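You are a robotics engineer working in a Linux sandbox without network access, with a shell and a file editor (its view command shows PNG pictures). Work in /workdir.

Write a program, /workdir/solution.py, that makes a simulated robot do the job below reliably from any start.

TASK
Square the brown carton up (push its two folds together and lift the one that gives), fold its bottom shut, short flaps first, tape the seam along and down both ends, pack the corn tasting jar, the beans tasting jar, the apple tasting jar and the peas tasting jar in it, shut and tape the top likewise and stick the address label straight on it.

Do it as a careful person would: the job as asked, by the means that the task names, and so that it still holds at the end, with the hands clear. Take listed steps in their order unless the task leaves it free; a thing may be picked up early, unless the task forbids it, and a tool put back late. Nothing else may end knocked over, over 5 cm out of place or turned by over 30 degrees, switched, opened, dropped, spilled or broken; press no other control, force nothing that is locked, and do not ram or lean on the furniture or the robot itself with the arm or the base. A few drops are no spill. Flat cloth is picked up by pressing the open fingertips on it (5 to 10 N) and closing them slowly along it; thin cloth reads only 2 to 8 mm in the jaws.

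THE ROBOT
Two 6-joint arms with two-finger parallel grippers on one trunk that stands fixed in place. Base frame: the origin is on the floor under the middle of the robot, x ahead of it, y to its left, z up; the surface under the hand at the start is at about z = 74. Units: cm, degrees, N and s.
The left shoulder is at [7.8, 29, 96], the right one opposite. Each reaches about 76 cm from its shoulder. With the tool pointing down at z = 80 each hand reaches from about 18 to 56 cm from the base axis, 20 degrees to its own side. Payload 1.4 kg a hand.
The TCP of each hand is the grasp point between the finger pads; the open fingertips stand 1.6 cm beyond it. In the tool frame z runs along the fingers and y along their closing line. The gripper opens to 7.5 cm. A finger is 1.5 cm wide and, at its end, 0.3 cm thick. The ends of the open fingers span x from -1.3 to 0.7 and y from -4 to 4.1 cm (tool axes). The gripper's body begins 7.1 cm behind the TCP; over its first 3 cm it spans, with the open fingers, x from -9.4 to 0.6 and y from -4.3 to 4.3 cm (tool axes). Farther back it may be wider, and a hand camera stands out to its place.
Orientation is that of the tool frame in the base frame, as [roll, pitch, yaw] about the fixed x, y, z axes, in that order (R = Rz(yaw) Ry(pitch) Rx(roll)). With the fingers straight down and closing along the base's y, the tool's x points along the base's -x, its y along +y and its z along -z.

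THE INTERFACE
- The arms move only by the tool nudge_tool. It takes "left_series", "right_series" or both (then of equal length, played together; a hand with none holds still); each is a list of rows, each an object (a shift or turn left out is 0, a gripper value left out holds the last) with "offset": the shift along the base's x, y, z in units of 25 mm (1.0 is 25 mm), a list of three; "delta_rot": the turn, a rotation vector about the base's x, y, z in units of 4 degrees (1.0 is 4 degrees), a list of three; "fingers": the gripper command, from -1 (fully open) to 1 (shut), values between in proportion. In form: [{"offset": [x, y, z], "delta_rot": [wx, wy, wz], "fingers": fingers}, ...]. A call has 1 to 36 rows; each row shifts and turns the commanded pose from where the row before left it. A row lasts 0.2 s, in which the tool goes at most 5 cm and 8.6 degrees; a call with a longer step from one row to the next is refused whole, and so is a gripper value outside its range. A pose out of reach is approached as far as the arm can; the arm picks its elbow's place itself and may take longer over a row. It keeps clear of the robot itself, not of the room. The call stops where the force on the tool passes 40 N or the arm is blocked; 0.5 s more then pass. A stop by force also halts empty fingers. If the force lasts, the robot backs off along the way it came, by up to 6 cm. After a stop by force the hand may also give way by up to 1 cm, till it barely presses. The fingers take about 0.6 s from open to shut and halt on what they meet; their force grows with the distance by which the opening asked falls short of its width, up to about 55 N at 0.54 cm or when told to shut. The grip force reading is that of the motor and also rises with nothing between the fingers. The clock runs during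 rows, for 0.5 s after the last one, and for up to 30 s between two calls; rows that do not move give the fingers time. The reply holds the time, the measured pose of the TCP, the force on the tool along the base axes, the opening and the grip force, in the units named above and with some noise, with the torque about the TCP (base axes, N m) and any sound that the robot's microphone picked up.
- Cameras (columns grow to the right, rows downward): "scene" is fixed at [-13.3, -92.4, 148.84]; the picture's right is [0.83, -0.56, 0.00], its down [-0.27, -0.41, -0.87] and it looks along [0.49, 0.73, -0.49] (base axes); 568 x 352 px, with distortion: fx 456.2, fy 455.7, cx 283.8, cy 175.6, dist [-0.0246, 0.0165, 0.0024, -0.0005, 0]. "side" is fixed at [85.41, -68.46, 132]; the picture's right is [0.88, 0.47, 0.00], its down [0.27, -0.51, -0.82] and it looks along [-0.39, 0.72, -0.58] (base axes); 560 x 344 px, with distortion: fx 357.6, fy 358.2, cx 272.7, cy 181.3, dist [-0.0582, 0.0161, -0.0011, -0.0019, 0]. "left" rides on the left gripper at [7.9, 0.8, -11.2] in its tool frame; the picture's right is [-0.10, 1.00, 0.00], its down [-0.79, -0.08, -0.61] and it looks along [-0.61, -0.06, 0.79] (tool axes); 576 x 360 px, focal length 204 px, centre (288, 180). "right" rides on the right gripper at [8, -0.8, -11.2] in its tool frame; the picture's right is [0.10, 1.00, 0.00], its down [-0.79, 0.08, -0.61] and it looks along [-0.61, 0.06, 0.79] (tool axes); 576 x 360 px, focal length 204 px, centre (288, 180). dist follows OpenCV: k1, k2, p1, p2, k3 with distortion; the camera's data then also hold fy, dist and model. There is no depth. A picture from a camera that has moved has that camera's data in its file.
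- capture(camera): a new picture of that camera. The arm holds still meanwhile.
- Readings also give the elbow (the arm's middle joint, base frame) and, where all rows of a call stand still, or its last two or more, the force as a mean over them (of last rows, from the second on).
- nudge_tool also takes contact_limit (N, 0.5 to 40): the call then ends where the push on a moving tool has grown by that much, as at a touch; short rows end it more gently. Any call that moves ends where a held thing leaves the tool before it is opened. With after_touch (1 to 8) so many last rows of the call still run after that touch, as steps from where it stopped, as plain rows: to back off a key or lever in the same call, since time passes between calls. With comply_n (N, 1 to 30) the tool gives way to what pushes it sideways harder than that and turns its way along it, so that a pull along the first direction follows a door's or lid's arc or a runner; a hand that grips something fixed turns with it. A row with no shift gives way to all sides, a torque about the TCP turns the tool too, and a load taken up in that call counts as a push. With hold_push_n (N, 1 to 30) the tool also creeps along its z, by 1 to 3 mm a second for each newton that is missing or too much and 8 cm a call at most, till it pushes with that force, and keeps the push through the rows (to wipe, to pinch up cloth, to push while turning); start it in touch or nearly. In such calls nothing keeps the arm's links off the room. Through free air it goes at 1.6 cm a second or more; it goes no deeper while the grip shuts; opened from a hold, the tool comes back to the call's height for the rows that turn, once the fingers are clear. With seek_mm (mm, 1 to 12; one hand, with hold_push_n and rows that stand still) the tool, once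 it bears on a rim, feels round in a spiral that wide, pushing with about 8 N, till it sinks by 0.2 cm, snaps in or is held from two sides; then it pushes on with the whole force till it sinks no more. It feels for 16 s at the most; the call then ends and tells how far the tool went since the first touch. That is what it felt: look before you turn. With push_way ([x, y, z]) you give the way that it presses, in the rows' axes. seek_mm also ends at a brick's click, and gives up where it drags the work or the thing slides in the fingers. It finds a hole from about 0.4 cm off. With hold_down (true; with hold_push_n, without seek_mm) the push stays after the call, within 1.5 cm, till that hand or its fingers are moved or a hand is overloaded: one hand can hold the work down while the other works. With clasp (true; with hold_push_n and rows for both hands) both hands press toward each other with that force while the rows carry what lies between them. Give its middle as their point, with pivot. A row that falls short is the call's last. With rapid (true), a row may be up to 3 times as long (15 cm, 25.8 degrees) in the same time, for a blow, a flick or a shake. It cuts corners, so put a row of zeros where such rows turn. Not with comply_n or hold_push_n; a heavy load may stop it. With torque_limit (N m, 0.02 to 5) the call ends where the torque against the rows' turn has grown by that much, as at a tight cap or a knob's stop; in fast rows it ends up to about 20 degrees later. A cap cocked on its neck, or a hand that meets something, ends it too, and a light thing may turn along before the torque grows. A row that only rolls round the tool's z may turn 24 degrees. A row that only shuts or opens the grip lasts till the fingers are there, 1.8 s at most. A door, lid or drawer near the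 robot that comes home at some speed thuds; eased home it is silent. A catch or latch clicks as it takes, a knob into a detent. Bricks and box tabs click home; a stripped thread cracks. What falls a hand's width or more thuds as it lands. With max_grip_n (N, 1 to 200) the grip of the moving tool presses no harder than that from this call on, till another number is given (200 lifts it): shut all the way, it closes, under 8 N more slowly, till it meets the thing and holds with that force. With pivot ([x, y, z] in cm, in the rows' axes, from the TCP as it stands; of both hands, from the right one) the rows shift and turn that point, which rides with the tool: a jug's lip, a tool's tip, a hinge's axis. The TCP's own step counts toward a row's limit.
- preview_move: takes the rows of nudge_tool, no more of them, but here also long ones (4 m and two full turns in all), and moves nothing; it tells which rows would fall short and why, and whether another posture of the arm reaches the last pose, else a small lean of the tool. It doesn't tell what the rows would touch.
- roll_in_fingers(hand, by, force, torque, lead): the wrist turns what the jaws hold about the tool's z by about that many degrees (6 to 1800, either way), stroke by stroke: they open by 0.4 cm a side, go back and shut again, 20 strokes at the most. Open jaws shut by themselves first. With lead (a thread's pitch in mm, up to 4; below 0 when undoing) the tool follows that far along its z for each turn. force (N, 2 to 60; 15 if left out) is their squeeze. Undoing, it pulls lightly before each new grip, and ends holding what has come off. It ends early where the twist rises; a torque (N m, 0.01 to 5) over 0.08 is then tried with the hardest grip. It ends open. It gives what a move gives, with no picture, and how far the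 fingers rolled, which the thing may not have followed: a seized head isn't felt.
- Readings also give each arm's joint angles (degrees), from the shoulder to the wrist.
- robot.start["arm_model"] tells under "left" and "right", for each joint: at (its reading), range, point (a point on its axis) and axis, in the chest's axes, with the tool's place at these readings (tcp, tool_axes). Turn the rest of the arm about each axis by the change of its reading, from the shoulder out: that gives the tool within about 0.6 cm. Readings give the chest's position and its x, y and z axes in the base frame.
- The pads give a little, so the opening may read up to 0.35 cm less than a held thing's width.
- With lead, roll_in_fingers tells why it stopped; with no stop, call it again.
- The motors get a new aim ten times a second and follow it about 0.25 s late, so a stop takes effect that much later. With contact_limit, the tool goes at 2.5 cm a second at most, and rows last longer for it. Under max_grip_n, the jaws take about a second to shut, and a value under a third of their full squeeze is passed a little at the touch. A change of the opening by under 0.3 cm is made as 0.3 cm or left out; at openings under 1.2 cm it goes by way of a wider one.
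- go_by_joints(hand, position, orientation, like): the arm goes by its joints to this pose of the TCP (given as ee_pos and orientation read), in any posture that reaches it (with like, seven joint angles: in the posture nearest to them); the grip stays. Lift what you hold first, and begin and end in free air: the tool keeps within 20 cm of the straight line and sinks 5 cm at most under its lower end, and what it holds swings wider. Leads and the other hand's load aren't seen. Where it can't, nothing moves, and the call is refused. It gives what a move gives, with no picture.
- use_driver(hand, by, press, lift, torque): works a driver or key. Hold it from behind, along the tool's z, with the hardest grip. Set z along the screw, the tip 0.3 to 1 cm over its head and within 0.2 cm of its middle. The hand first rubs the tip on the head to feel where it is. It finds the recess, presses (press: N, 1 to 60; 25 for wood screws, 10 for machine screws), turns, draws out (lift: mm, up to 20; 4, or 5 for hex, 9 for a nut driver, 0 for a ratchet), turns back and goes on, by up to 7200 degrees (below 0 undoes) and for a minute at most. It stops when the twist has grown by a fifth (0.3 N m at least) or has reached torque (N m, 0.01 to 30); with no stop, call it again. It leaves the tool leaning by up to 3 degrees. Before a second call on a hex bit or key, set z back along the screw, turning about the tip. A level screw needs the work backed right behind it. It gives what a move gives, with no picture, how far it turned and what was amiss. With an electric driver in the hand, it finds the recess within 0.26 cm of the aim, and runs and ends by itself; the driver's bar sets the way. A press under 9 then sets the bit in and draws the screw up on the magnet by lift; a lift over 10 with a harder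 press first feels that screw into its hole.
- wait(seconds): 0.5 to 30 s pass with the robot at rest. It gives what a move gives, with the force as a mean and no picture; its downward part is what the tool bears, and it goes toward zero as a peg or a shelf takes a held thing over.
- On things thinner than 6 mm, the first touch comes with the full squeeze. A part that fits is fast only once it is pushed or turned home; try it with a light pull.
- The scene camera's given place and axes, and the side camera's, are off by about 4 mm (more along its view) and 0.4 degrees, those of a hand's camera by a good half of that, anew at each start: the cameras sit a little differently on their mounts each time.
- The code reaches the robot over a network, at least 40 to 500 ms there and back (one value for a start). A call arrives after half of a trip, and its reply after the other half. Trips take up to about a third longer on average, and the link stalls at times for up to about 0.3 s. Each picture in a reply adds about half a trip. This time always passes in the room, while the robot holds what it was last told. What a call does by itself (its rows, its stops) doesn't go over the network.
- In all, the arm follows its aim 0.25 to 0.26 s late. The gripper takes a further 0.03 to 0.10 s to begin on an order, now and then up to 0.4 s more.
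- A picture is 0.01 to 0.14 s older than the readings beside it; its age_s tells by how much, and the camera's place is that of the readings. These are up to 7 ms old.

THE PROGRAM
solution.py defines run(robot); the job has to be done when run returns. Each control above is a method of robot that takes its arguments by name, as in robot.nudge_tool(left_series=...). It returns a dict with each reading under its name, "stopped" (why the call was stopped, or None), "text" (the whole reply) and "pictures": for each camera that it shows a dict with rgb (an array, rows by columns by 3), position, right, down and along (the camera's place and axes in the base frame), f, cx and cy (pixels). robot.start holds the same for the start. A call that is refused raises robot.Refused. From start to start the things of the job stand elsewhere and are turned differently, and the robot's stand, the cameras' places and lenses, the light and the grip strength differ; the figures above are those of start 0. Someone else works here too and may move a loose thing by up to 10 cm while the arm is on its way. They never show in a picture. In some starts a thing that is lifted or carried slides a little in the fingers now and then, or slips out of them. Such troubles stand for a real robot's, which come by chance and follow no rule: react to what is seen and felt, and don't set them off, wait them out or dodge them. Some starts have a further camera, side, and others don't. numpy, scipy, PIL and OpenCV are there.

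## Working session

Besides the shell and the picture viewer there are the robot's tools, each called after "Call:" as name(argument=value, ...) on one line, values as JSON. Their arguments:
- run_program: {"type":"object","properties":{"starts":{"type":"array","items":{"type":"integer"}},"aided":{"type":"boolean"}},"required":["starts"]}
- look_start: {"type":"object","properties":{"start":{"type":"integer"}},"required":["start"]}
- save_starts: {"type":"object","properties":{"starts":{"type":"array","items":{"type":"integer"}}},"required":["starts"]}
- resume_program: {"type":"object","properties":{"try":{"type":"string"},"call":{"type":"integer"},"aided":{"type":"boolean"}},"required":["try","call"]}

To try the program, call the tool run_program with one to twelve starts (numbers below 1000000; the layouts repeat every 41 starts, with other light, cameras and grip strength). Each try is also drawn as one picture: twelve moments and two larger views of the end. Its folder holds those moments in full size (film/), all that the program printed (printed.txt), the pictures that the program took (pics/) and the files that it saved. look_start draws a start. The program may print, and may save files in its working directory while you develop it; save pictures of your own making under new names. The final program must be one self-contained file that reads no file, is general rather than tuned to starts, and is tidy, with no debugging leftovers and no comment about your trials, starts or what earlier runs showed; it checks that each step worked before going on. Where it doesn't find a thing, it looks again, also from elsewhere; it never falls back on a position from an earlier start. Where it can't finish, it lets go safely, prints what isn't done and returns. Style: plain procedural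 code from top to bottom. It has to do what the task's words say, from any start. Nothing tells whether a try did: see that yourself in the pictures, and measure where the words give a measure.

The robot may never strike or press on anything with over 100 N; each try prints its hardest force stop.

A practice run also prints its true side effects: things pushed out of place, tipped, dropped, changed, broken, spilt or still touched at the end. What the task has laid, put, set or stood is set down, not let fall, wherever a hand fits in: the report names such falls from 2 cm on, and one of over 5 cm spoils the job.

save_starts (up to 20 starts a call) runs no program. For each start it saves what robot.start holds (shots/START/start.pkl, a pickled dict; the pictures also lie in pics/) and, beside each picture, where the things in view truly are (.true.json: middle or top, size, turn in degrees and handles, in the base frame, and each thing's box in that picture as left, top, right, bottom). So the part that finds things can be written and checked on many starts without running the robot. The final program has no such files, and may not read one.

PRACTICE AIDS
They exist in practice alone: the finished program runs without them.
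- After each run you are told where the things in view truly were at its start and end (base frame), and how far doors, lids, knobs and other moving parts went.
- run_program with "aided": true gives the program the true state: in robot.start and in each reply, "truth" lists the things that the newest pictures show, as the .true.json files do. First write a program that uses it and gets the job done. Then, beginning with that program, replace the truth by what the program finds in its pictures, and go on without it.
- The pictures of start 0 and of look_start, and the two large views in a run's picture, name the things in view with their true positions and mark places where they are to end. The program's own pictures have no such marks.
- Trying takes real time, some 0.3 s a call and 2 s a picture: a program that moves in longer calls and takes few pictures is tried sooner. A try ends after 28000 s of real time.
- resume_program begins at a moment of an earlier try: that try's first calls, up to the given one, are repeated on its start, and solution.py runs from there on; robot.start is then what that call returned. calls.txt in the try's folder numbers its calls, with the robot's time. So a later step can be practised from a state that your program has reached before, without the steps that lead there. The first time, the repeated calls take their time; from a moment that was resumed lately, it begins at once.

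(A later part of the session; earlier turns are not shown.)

View /workdir/tmp/c.png

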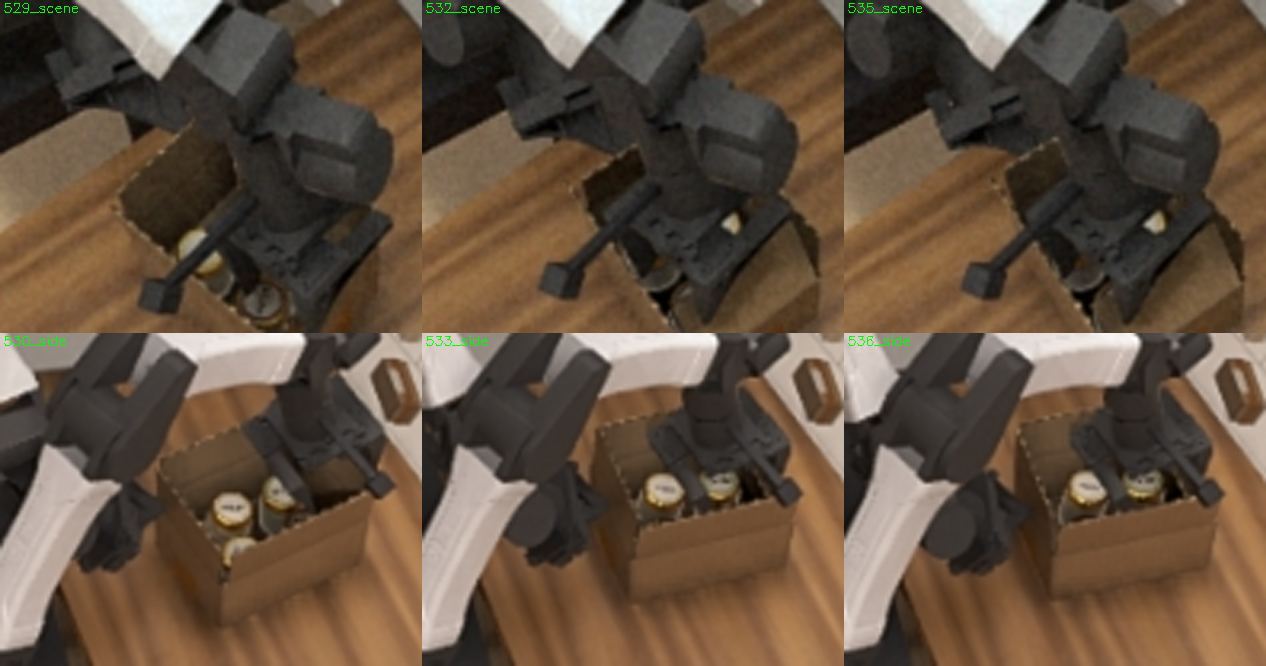

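```bash
cd /workdir; ls; wc -l *.py; cat kin.py lib.py
```

```text
__pycache__
crop.py
dry.py
flip.py
geo.py
jac.py
k1.py
k2.py
kin.py
lg.py
lib.py
mont.py
pack.py
pics
runs
shots
shut.py
solution.py
start0
tape.py
tmp
tr.py
up.py
vis.py
   10 crop.py
   37 dry.py
   27 flip.py
   93 geo.py
   10 jac.py
   22 k1.py
   22 k2.py
   77 kin.py
    8 lg.py
  135 lib.py
   16 mont.py
   20 pack.py
   34 shut.py
    5 solution.py
   58 tape.py
   15 tr.py
    8 up.py
   26 vis.py
  623 total
import numpy as np
from scipy.spatial.transform import Rotation as Rot
D=np.pi/180
def rx(a): return Rot.from_rotvec([a*D,0,0]).as_matrix()
def ry(a): return Rot.from_rotvec([0,a*D,0]).as_matrix()
def rz(a): return Rot.from_rotvec([0,0,a*D]).as_matrix()
DOWN=np.diag([-1.,1,-1])
def tool(yaw=0,pitch=0,roll=0):
    "fingers down, spun by roll about the vertical, leaned forward by pitch, all headed by yaw"
    return rz(yaw)@ry(-pitch)@rz(roll)@DOWN
def fk_model(m,q):
    T=np.array(m['tcp']); R=np.array(m['tool_axes']).T
    pts=[np.array(p,float) for p in m['point']]
    for j in range(6,-1,-1):
        ax=np.array(m['axis'][j])
        if not ax.any(): continue
        M=Rot.from_rotvec(ax/np.linalg.norm(ax)*(q[j]-m['at'][j])*D).as_matrix()
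        p=np.array(m['point'][j])
        T=p+M@(T-p); R=M@R
        for k in range(j+1,7): pts[k]=p+M@(pts[k]-p)
    return T+[0,0,96],R,[p+[0,0,96] for p in pts]
LIM=np.array([[-148,173],[-88,118],[2,175],[-88,88],[2,178],[-118,118]],float)
L1,L2,L3,L4,OFF=26.405,25.22,7.40,16.63,4.41
def ik(h,p,R):
    "joint angles (6) and margin to the limits in degrees; None if too far"
    s=1 if h=='right' else -1
    W=np.asarray(p)-L4*R[:,2]-OFF*R[:,0]
    d=W-np.array([6,-30*s,96])
    az=np.arctan2(d[1],d[0])
    u=np.array([np.cos(az),np.sin(az),0]); n=np.array([-u[1],u[0],0])
    z=R[:,2]
    zp=z-n*(z@n); zp/=np.linalg.norm(zp)
    P5=d-L3*zp
    r=P5@u-2.0; hh=P5[2]
    dist=np.hypot(r,hh)
    c=(dist**2-L1**2-L2**2)/(2*L1*L2)
    if c>1: return None,-(dist-L1-L2)*5-1
    bend=np.arccos(max(c,-1))
    a1=np.arctan2(r,hh)-np.arctan2(L2*np.sin(bend),L1+L2*np.cos(bend))
    q2=a1/D; q4=bend/D+13.75
    pit=np.arctan2(zp@u,zp[2])/D%360
    q5=pit-q2-q4
    lean=np.arcsin(np.clip(z@n,-1,1))/D
    x0=np.cross(n,zp); y0=np.cross(z,x0)
    rol=np.arctan2(R[:,0]@y0,R[:,0]@x0)/D
    q=np.array([s*az/D,q2,q4,q5,90+s*lean*LS,s*rol])
    mg=min((q-LIM[:,0]).min(),(LIM[:,1]-q).min(),bend/D-8)
    return q,mg
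LS=-1
def fk(h,q):
    "TCP, tool axes, and each joint's axis and a point on it"
    s=1 if h=='right' else -1
    A=rz(s*q[0]); n=A[:,1]
    p1=np.array([6,-30*s,96.]); p2=p1+2*A[:,0]
    p3=p2+L1*(A@ry(q[1]))[:,2]
    p4=p3+L2*(A@ry(q[1]+q[2]-13.75))[:,2]
    B=A@ry(q[1]+q[2]+q[3]); W=p4+L3*B[:,2]
    R=B@rx(s*(q[4]-90))@rz(s*q[5])
    p=W+L4*R[:,2]+OFF*R[:,0]
    return p,R,np.array([[0,0,s],n,n,n,s*B[:,0],s*R[:,2]]),np.array([p1,p2,p3,p4,W,W])
KQ=np.array([5,5,5,0.33,0.35,0.21])
def pressing(h,p,R,F,at=None):
    "the pose to command so that the tool stays at p,R while it pushes with F"
    q=ik(h,p,R)[0]
    if q is None: return p,R
    _,_,ax,pt=fk(h,q)
    at=p if at is None else at
    tau=np.einsum('ij,ij->i',ax,np.cross((at-pt)/100,F))
    return fk(h,q+tau/KQ)[:2]
if __name__=='__main__':
    import pickle
    d=pickle.load(open('shots/0/start.pkl','rb'))
    for h in ['left','right']:
        m=d['arm_model'][h]
        for q in [m['at'],[10,30,0,80,40,60,50],[-20,50,0,60,-20,130,-100]]:
            p,R,_=fk_model(m,q)
            p2,R2=fk(h,np.delete(q,2))[:2]; print(h,q,np.round(ik(h,p,R)[0],1),np.round(p2-p,2),abs(R2-R).max())
import numpy as np, time, pickle, cv2
from kin import *
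np.set_printoptions(precision=2,suppress=True,linewidth=160)
LOG=[]; TL=[]
S={'robot':None,'r':None,'cmd':{},'n':0}
def init(robot):
    S['robot']=robot; S['r']=robot.start
    if 'left_ee_pos' not in robot.start: S['r']=robot.wait(seconds=0.5)
    for h in ('left','right'): S['cmd'][h]=pose(h)
def pose(h,r=None):
    r=r or S['r']
    return np.array(r[h+'_ee_pos']), Rot.from_euler('xyz', r[h+'_orientation'], degrees=True).as_matrix()
def force(h): return np.array(S['r'][h+'_force'])
def path(start,ways,step,turn):
    out=[]; p0,R0=start
    for p,R in ways:
        p=p0 if p is None else np.asarray(p,float); R=R0 if R is None else R
        w=Rot.from_matrix(R@R0.T).as_rotvec()
        n=max(1,int(np.ceil(max(np.linalg.norm(p-p0)/step,np.linalg.norm(w)/D/turn)-1e-6)))
        for k in range(1,n+1): out.append((p0+(p-p0)*k/n,Rot.from_rotvec(w*k/n).as_matrix()@R0))
        p0,R0=p,R
    return out
def play(paths,fingers=None,**kw):
    "paths: hand -> list of poses, one a row"
    fingers=fingers or {}
    n=max(len(v) for v in paths.values())
    for h,v in paths.items():
        m=[ik(h,p,R)[1] for p,R in v]
        if min(m)<-0.5:
            k=int(np.argmin(m)); raise RuntimeError('reach %s row %d/%d %s q %s'%(h,k,len(v),v[k][0],ik(h,*v[k])[0]))
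    for a in range(0,n,36):
        args={}
        for h,v in paths.items():
            rows=[]; p0,R0=S['cmd'][h]
            for k in range(a,min(n,a+36)):
                p,R=v[min(k,len(v)-1)]
                row={'offset':((p-p0)/2.5).tolist(),'delta_rot':(Rot.from_matrix(R@R0.T).as_rotvec()/D/4).tolist()}
                if h in fingers: row['fingers']=float(fingers[h])
                rows.append(row); p0,R0=p,R
            args[h+'_series']=rows; S['cmd'][h]=(p0,R0)
        S['r']=S['robot'].nudge_tool(**args,**kw)
        LOG.append({'r':{k:v for k,v in S['r'].items() if k not in('pictures','text')},'cmd':dict(S['cmd']),'kw':kw}); pickle.dump(LOG,open('log.pkl','wb'))
        extra=[l for l in S['r']['text'].split('\n') if not l.startswith(('left_','right_','clock','chest','stopped')) and 'joints allow' not in l]
        if extra and not all(l.startswith('heard') and 'thud' not in l for l in extra): print('  NOTE',S['r']['clock'],str(extra).replace(' hand out of reach, approached as far as the arm can','')[:120])
        if S['r']['stopped']:
            if 'as much as was asked' not in S['r']['stopped']: print('STOP',S['r']['clock'],S['r']['stopped'][:110])
            for h in paths: S['cmd'][h]=pose(h)
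            break
    return S['r']
def jpath(h,start,ways,step=4.0,turn=8.0):
    out=[]; q0=ik(h,*start)[0]; p0,R0=start
    for p,R in ways:
        p=p0 if p is None else np.asarray(p,float); R=R0 if R is None else R
        q,m=ik(h,p,R)
        if m<0: raise RuntimeError('jreach %s %s %s'%(h,p,q))
        P=[fk(h,q0+(q-q0)*t)[:2] for t in np.linspace(0,1,21)]
        d=max(max(np.linalg.norm(a[0]-b[0])/step,Rot.from_matrix(a[1]@b[1].T).magnitude()/D/turn) for a,b in zip(P,P[1:]))*20
        n=max(1,int(np.ceil(d)))
        out+=[fk(h,q0+(q-q0)*k/n)[:2] for k in range(1,n+1)]
        q0,p0,R0=q,p,R
    return out
def jgo(f=None,step=4.0,turn=8.0,**ways):
    return play({h:jpath(h,S['cmd'][h],w,step,turn) for h,w in ways.items()},f)
def go(h,*ways,step=3.0,turn=8.0,f=None,**kw):
    return play({h:path(S['cmd'][h],ways,step,turn)},{h:f} if f is not None else None,**kw)
def both(lw,rw,step=3.0,turn=8.0,f=None,**kw):
    return play({'left':path(S['cmd']['left'],lw,step,turn),'right':path(S['cmd']['right'],rw,step,turn)},f,**kw)
def grip(h,f,n=4,**kw):
    return play({h:[S['cmd'][h]]*n},{h:f},**kw)
def cap(c):
    r=S['robot'].capture(camera=c); S['truth']={t['name'].replace('brown carton ',''):t for t in r.get('truth',[])}
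    SEEN.update(S['truth']); TL.append((S['r']['clock'],dict(SEEN))); pickle.dump(TL,open('truthlog.pkl','wb')); pickle.dump(SEEN,open('truth.pkl','wb'))
    return r['pictures'][c]
def truth():
    return {t['name'].replace('brown carton ',''):t for t in S['r'].get('truth',[])}
def show(tag,h):
    p,R=pose(h); c,Rc=S['cmd'][h]
    print(tag,h,'t',S['r']['clock'],'p',p,'err',p-c,Rot.from_matrix(R@Rc.T).as_rotvec()/D,'F',force(h),'w',S['r'][h+'_grip_width'],S['r'][h+'_grip_force'])
SEEN={}
def upd():
    for t in S['r'].get('truth',[]): SEEN[t['name'].replace('brown carton ','')]=t
def cstate(tag='',cam=None):
    if cam: cap(cam); T=S['truth']
    else: T=truth()
    s=' '.join(''.join(w[0] for w in n.split())+'=%d'%t['now'] for n,t in sorted(T.items()) if 'now' in t)
    c=T.get('brown carton'); i=T.get('inside')
    print(tag,s,'| C',c and (c['centre'],c['yaw'],c['tilt']),'in',i and (i['top'],i['yaw']))
    return T
def touch(h,d,n=5,step=0.4):
    p,R=S['cmd'][h]
    r=go(h,(p+np.array(d),R),step=step,contact_limit=n)
    return r['stopped']
def rel(h,d,**kw):
    return go(h,(S['cmd'][h][0]+np.array(d,float),None),**kw)
def brief(h): return '%s p%s F%s'%(h[0],np.round(pose(h)[0],1),np.round(force(h),0))
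Z=np.array([0,0,1.])
def ang():
    T=truth(); return ([T[n]['now'] if n!='back wall' else round(180-T[n]['now'],1) for n in ('left wall','right wall','back wall') if n in T]+[None])[0]
CS={'shear':90.}
def carton(tag='',cams=('scene','side'),T=None):
    "true middle O and axes (a: left to right wall, b: front to back wall, c: bottom to top) of the squared carton"
    if T is None:
        T={}
        for c in cams: cap(c); T.update(S['truth'])
    for n in ('left wall','right wall','back wall'):
        if n in T: CS['shear']=T[n]['now'] if n!='back wall' else 180-T[n]['now']
    k=np.cos(CS['shear']*D)*6.8; s=np.sin(CS['shear']*D)
    W={'front':(-k,-6.9*s,4.55),'back':(k,6.9*s,4.55),'left':(-9.7,0,4.2),'right':(9.7,0,4.2)}
    A=[];B=[]
    for w,(a,b,h) in W.items():
        n='brown carton' if w=='front' else w+' wall'
        if n in T: A.append([a,0,b]); B.append(T[n]['centre'])
        for e,sg in (('top',1),('bottom',-1)):
            n='%s %s flap'%(w,e)
            if n in T: A.append([a,sg*h,b]); B.append(T[n]['pivot'])
    A=np.array(A);B=np.array(B)
    M=Rot.align_vectors(B-B.mean(0),A-A.mean(0))[0].as_matrix(); O=B.mean(0)-M@A.mean(0)
    fl=lambda e:' '.join(w[0]+'%d'%round(T['%s %s flap'%(w,e)]['now']) for w in ('left','right','front','back') if '%s %s flap'%(w,e) in T)
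    print(tag,'O',O.round(1),'a',M[:,0].round(2),'c',M[:,1].round(2),'sh %.0f'%CS['shear'],'B:',fl('bottom'),'T:',fl('top'))
    CS.update(O=O,a=M[:,0],c=M[:,1],b=M[:,2],T=T)
    return O,M[:,0],M[:,2],M[:,1]
def az(v): return np.arctan2(v[1],v[0])/D
def dirn(a): return rz(a)[:,0]

def pick(h,fn,params,boxes=(),w=0.35,skip=0):
    "the parameters whose poses keep the best margin"
    import geo
    best=None
    for a in params:
        W=fn(*a); C,r,m,own=geo.balls(h,np.array([x[0] for x in W]),np.array([x[1] for x in W]),w)
        s=min(m.min()/5,own.min(),geo.gap(C[:,skip:],r[skip:],list(boxes)+geo.BODY).min())
        if best is None or s>best[0]: best=(s,a)
    print('pick',h,round(float(best[0]),1),best[1]); return best[1]
def heard(w):
    return sum(l.count(w) for l in S['r']['text'].split('\n') if l.startswith('heard'))
```

```bash
cd /workdir; cat geo.py shut.py solution.py
```

```text
import numpy as np
from scipy.spatial.transform import Rotation as Rot
from kin import D,rx,ry,rz,DOWN,tool,LIM,L1,L2,L3,L4,OFF,KQ
Z=np.array([0,0,1.])
SIDE={'left':-1,'right':1}
def dot(a,b): return (a*b).sum(-1)
def posture(h,p,R):
    "joint angles, margin to the limits, and shoulder, elbow, forearm end and wrist; works on stacks of poses"
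    s=SIDE[h]; p=np.asarray(p,float)
    x,z=R[...,0],R[...,2]
    W=p-L4*z-OFF*x
    base=np.array([6,-30*s,96.]); d=W-base
    az=np.arctan2(d[...,1],d[...,0])
    u=np.stack([np.cos(az),np.sin(az),0*az],-1); n=np.cross(Z,u)
    zn=dot(z,n); zp=z-n*zn[...,None]; zp/=np.linalg.norm(zp,axis=-1,keepdims=True)+1e-9
    P5=W-L3*zp
    r=dot(P5-base,u)-2; hh=P5[...,2]-96; dist=np.hypot(r,hh)
    bend=np.arccos(np.clip((dist**2-L1**2-L2**2)/(2*L1*L2),-1,1))
    a1=np.arctan2(r,hh)-np.arctan2(L2*np.sin(bend),L1+L2*np.cos(bend))
    q2=a1/D; q4=bend/D+13.75
    pit=np.arctan2(dot(zp,u),zp[...,2])/D%360
    x0=np.cross(n,zp); y0=np.cross(z,x0)
    q=np.stack([s*az/D,q2,q4,pit-q2-q4,90-s*np.arcsin(np.clip(zn,-1,1))/D,s*np.arctan2(dot(x,y0),dot(x,x0))/D],-1)
    m=np.minimum(np.minimum(q-LIM[:,0],LIM[:,1]-q).min(-1),(L1+L2-0.25-dist)*8)
    sh=base+2*u; el=sh+L1*(np.sin(a1)[...,None]*u+np.cos(a1)[...,None]*Z)
    return q,m,(sh,el,P5,W-6*x0)
def hand_balls(h,w):
    "centres in the tool frame and radii of balls that fill the hand; the first four are the fingertips"
    B=[]
    for x,y,z,r in [(-0.3,0.2,0.9,0.7),(-0.6,0.3,-0.5,1.0),(-0.2,0.6,-2.2,0.8),(-3.4,0.6,-2.2,1.1),(-0.3,1.0,-4.2,1.1),(-2.8,1.0,-4.2,1.2),(-5.4,1.0,-4.2,1.2),(-0.6,1.3,-6.2,1.3),(-4.4,1.3,-6.2,1.3),(-7.6,1.3,-6.2,1.3)]:
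        B+=[(x,s*(w/2+y),z,r) for s in (1,-1)]
    B+=[(x,y,-8.6,1.6) for x in (-0.9,-4.4,-7.9) for y in (-3,0,3)]
    B+=[(-4.4,0,-12.5,3.3),(-4.4,0,-16.6,3.8),(2,0,-11.2,0.9),(5,0,-11.2,0.9),(7.9,-0.8*SIDE[h],-11.2,1.7)]
    B=np.array(B); return B[:,:3],B[:,3]
def balls(h,p,R,w=0):
    q,m,(sh,el,P5,W)=posture(h,p,R)
    c,r=hand_balls(h,w)
    C=np.asarray(p)[...,None,:]+np.einsum('...ij,nj->...ni',R,c)
    arm=np.stack([W]+[P5+(el-P5)*t for t in (0,0.25,0.5,0.75,1)],-2)
    upper=np.stack([sh+(el-sh)*t for t in (-0.2,0,0.2,0.4,0.6)],-2)
    own=(np.linalg.norm(C[...,:,None,:]-upper[...,None,:,:],axis=-1)-r[:,None]-4.0).min((-1,-2))
    return np.concatenate([C,arm],-2),np.r_[r,[3.8]*6],m,own
def box(c,half,A=np.eye(3)): return np.asarray(c,float),np.asarray(half,float),A
def gap(C,r,boxes):
    g=np.full(C.shape[:-1],99.)
    for c,half,A in boxes:
        e=np.abs((C-c)@A)-half
        g=np.minimum(g,np.linalg.norm(np.maximum(e,0),axis=-1)+np.minimum(e.max(-1),0)-r)
    return g

BODY=[box([4,0,82],[11,43,5]),box([-4,0,115],[3.5,3.5,30])]
TABLE=[box([60,0,64],[60,120,10])]
def dirn(a): return np.array([np.cos(a*D),np.sin(a*D),0])
def flap_frame(O,yaw,k):
    "hinge middle and outward direction of upper flap k (0 far, 1 left, 2 near, 3 right)"
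    o=dirn(yaw+90*k)
    return O+o*(6.9 if k%2 else 9.7)+Z*(4.55 if k%2 else 4.2),o
def carton_boxes(O,yaw,angles):
    B=[]
    for k in range(4):
        H,o=flap_frame(O,yaw,k); e=np.cross(Z,o); half=9.7 if k%2 else 6.9
        B.append(box([*H[:2],(H[2]+74)/2],[0.2,half,(H[2]-74)/2],np.c_[o,e,Z]))
        if angles[k] is not None:
            f=np.cos(angles[k]*D)*Z-np.sin(angles[k]*D)*o
            B.append(box(H+3.4*f,[0.2,half-0.2,3.4],np.c_[np.cross(e,f),e,f]))
    return B
def attitudes(azs,leans,rolls):
    K=[(a,l,r) for l in leans for a in (azs if l else azs[:1]) for r in rolls]
    return np.array([tool(*k) for k in K]),K
def rate(h,tips,scenes,Rs,w=0,skip=4,reach=1.3):
    "for each attitude: its worst clearance in cm (joint margins count 5 degrees a cm), and its balls"
    R=np.broadcast_to(Rs[:,None],(len(Rs),len(tips),3,3)) if Rs.ndim==3 else Rs
    C,r,m,own=balls(h,np.asarray(tips)-reach*R[...,2],R,w)
    g=np.stack([gap(C[:,k,skip:],r[skip:],s+BODY).min(-1) for k,s in enumerate(scenes)],1)
    return np.minimum(np.minimum(g,own),m/5).min(1),C,r
def pair(L,Rr,n=40):
    (sl,Cl,rl),(sr,Cr,rr)=L,Rr
    best=(-99,0,0)
    for i in np.argsort(-sl)[:n]:
        for j in np.argsort(-sr)[:n]:
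            s=min(sl[i],sr[j])
            if s+0.1*(sl[i]+sr[j])<=best[0]: break
            d=(np.linalg.norm(Cl[i][:,:,None]-Cr[j][:,None],axis=-1)-rl[:,None]-rr).min()
            best=max(best,(min(s,d/1.5)+0.1*(sl[i]+sr[j]),i,j))
    return best
def on_flap(O,yaw,k,t,r=5.0,e=0):
    H,o=flap_frame(O,yaw,k)
    return H+e*np.cross(Z,o)+r*(np.cos(t*D)*Z-np.sin(t*D)*o)+0.6*(np.cos(t*D)*o+np.sin(t*D)*Z)
def pinch_pose(O,yaw,k,t,psi,flip,e,r=4.8):
    "TCP and axes of a hand that pinches flap k folded by t, leaning by psi along the hinge"
    H,o=flap_frame(O,yaw,k); u=np.cross(Z,o); f=np.cos(t*D)*Z-np.sin(t*D)*o
    z=-f*np.cos(psi*D)+u*np.sin(psi*D); y=np.cross(u,f)*flip
    return H+e*u+r*f,np.c_[np.cross(y,z),y,z]
from lib import *
import geo
def shut(zO):
    def now(tag):
        O,a,b,c=carton(tag+' %s %s'%(force('left').round(),force('right').round())); return np.array([O[0],O[1],zO]),az(a*np.sign(a[0]))
    O,yaw=now('free'); f=dirn(yaw); s=dirn(yaw+90)
    def push(k,t): o=geo.flap_frame(O,yaw,k)[1]; return -(np.cos(t*D)*o+np.sin(t*D)*Z)
    def holder(t,r,F=0):
        R=tool(yaw,15*(1-t/90),90); tip=geo.on_flap(O,yaw,0,t,r,-4); u=R[:,1]*np.sign(R[:,1]@f)
        return pressing('right',tip-3.9*u-1.3*R[:,2],R,F*push(0,t),at=tip-3.9*u*(t>80))
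    def P(h,k,t,r,e,R,F=0): return pressing(h,geo.on_flap(O,yaw,k,t,r,e)-1.3*R[:,2],R,F*push(k,t))
    R1=tool(yaw-20,50,-90); sh=lambda w,d:(w[0]+d,w[1])
    jgo(left=[([26,8,94],tool(-40,35,-45)),sh(P('left',2,0,3.5,-3,R1),-3*f+2*Z)],right=[sh(holder(0,4),5*Z+1.5*f)],f={'left':1,'right':-1})
    both([sh(P('left',2,0,3.5,-3,R1),-f)],[sh(holder(0,4),1.5*f)],step=1.2); now('at')
    T=np.arange(0,56,5.)
    both([P('left',2,t,3.5,-3,R1,5*min(1,t/25)) for t in T],[holder(t,4,4.4*min(1,t/25)) for t in T],step=0.6); now('t55')
    go('left',*[P('left',2,t,3.5-0.8*(t-55)/40,-3,R1,6) for t in np.arange(60,101,5.)],step=0.6); now('n100')
    go('right',*[holder(t,4+1.8*min(1,(t-55)/20),4.4) for t in np.arange(60,96,5.)],step=0.5); now('hold')
    R2=tool(yaw-70,70,0)
    go('left',P('left',2,90,2.7,-3,R1),sh(P('left',2,90,2.7,-3,R1),-6*f+2*Z),step=1); now('away'); cap('right')
    jgo(left=[([26,6,90],tool(-40,55,-45)),sh(P('left',1,0,5,3,R2),3*s)])
    go('left',*[P('left',1,t,5,3,R2,5.5*min(1,t/25)) for t in T],step=0.6); now('l55')
    R3=tool(yaw+75,50,-60); R4=tool(yaw-42,52)
    go('right',sh(holder(90,5.8),0*Z),sh(holder(90,5.8),9*Z),step=1.2); now('out')
    jgo(right=[sh(holder(90,5.8),9*Z-6*s),sh(P('right',3,0,5,3,R3),-5*s+3*Z)],f={'right':1})
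    both([P('left',1,55,5,3,R4,5.5)],[P('right',3,-8,5,3,R3)],step=1,turn=3); now('set')
    go('right',*[P('right',3,t,5,3,R3,5.5*min(1,t/25)) for t in T],step=0.6); now('r55')
    T=np.arange(60,96,5.)
    both([P('left',1,t,5,3,R4,6) for t in T],[P('right',3,t,5,3,R3,8) for t in T],step=0.6); O,yaw=now('90')
    top=np.array([O[0],O[1],zO+4.75]); f=dirn(yaw); s=dirn(yaw+90)
    Rt=Rot.from_rotvec(-12*D*f).as_matrix()@R4
    go('left',pressing('left',top-4*f+1.0*Z-1.45*Rt[:,2],Rt,-6*Z),step=0.6,turn=3,f=-1); now('open')
    go('left',pressing('left',top-4*f+0.4*Z-1.45*R4[:,2],R4,-14*Z),step=0.4,turn=3); now('level')
    go('right',P('right',3,90,5,3,R3),sh(P('right',3,90,5,3,R3),3*Z-2*s),([36,-28,94],None)); now('held')
import sys; sys.path.insert(0,'/workdir')
from lib import *
from shut import *
def run(robot):
    init(robot); shut(78.7)
```

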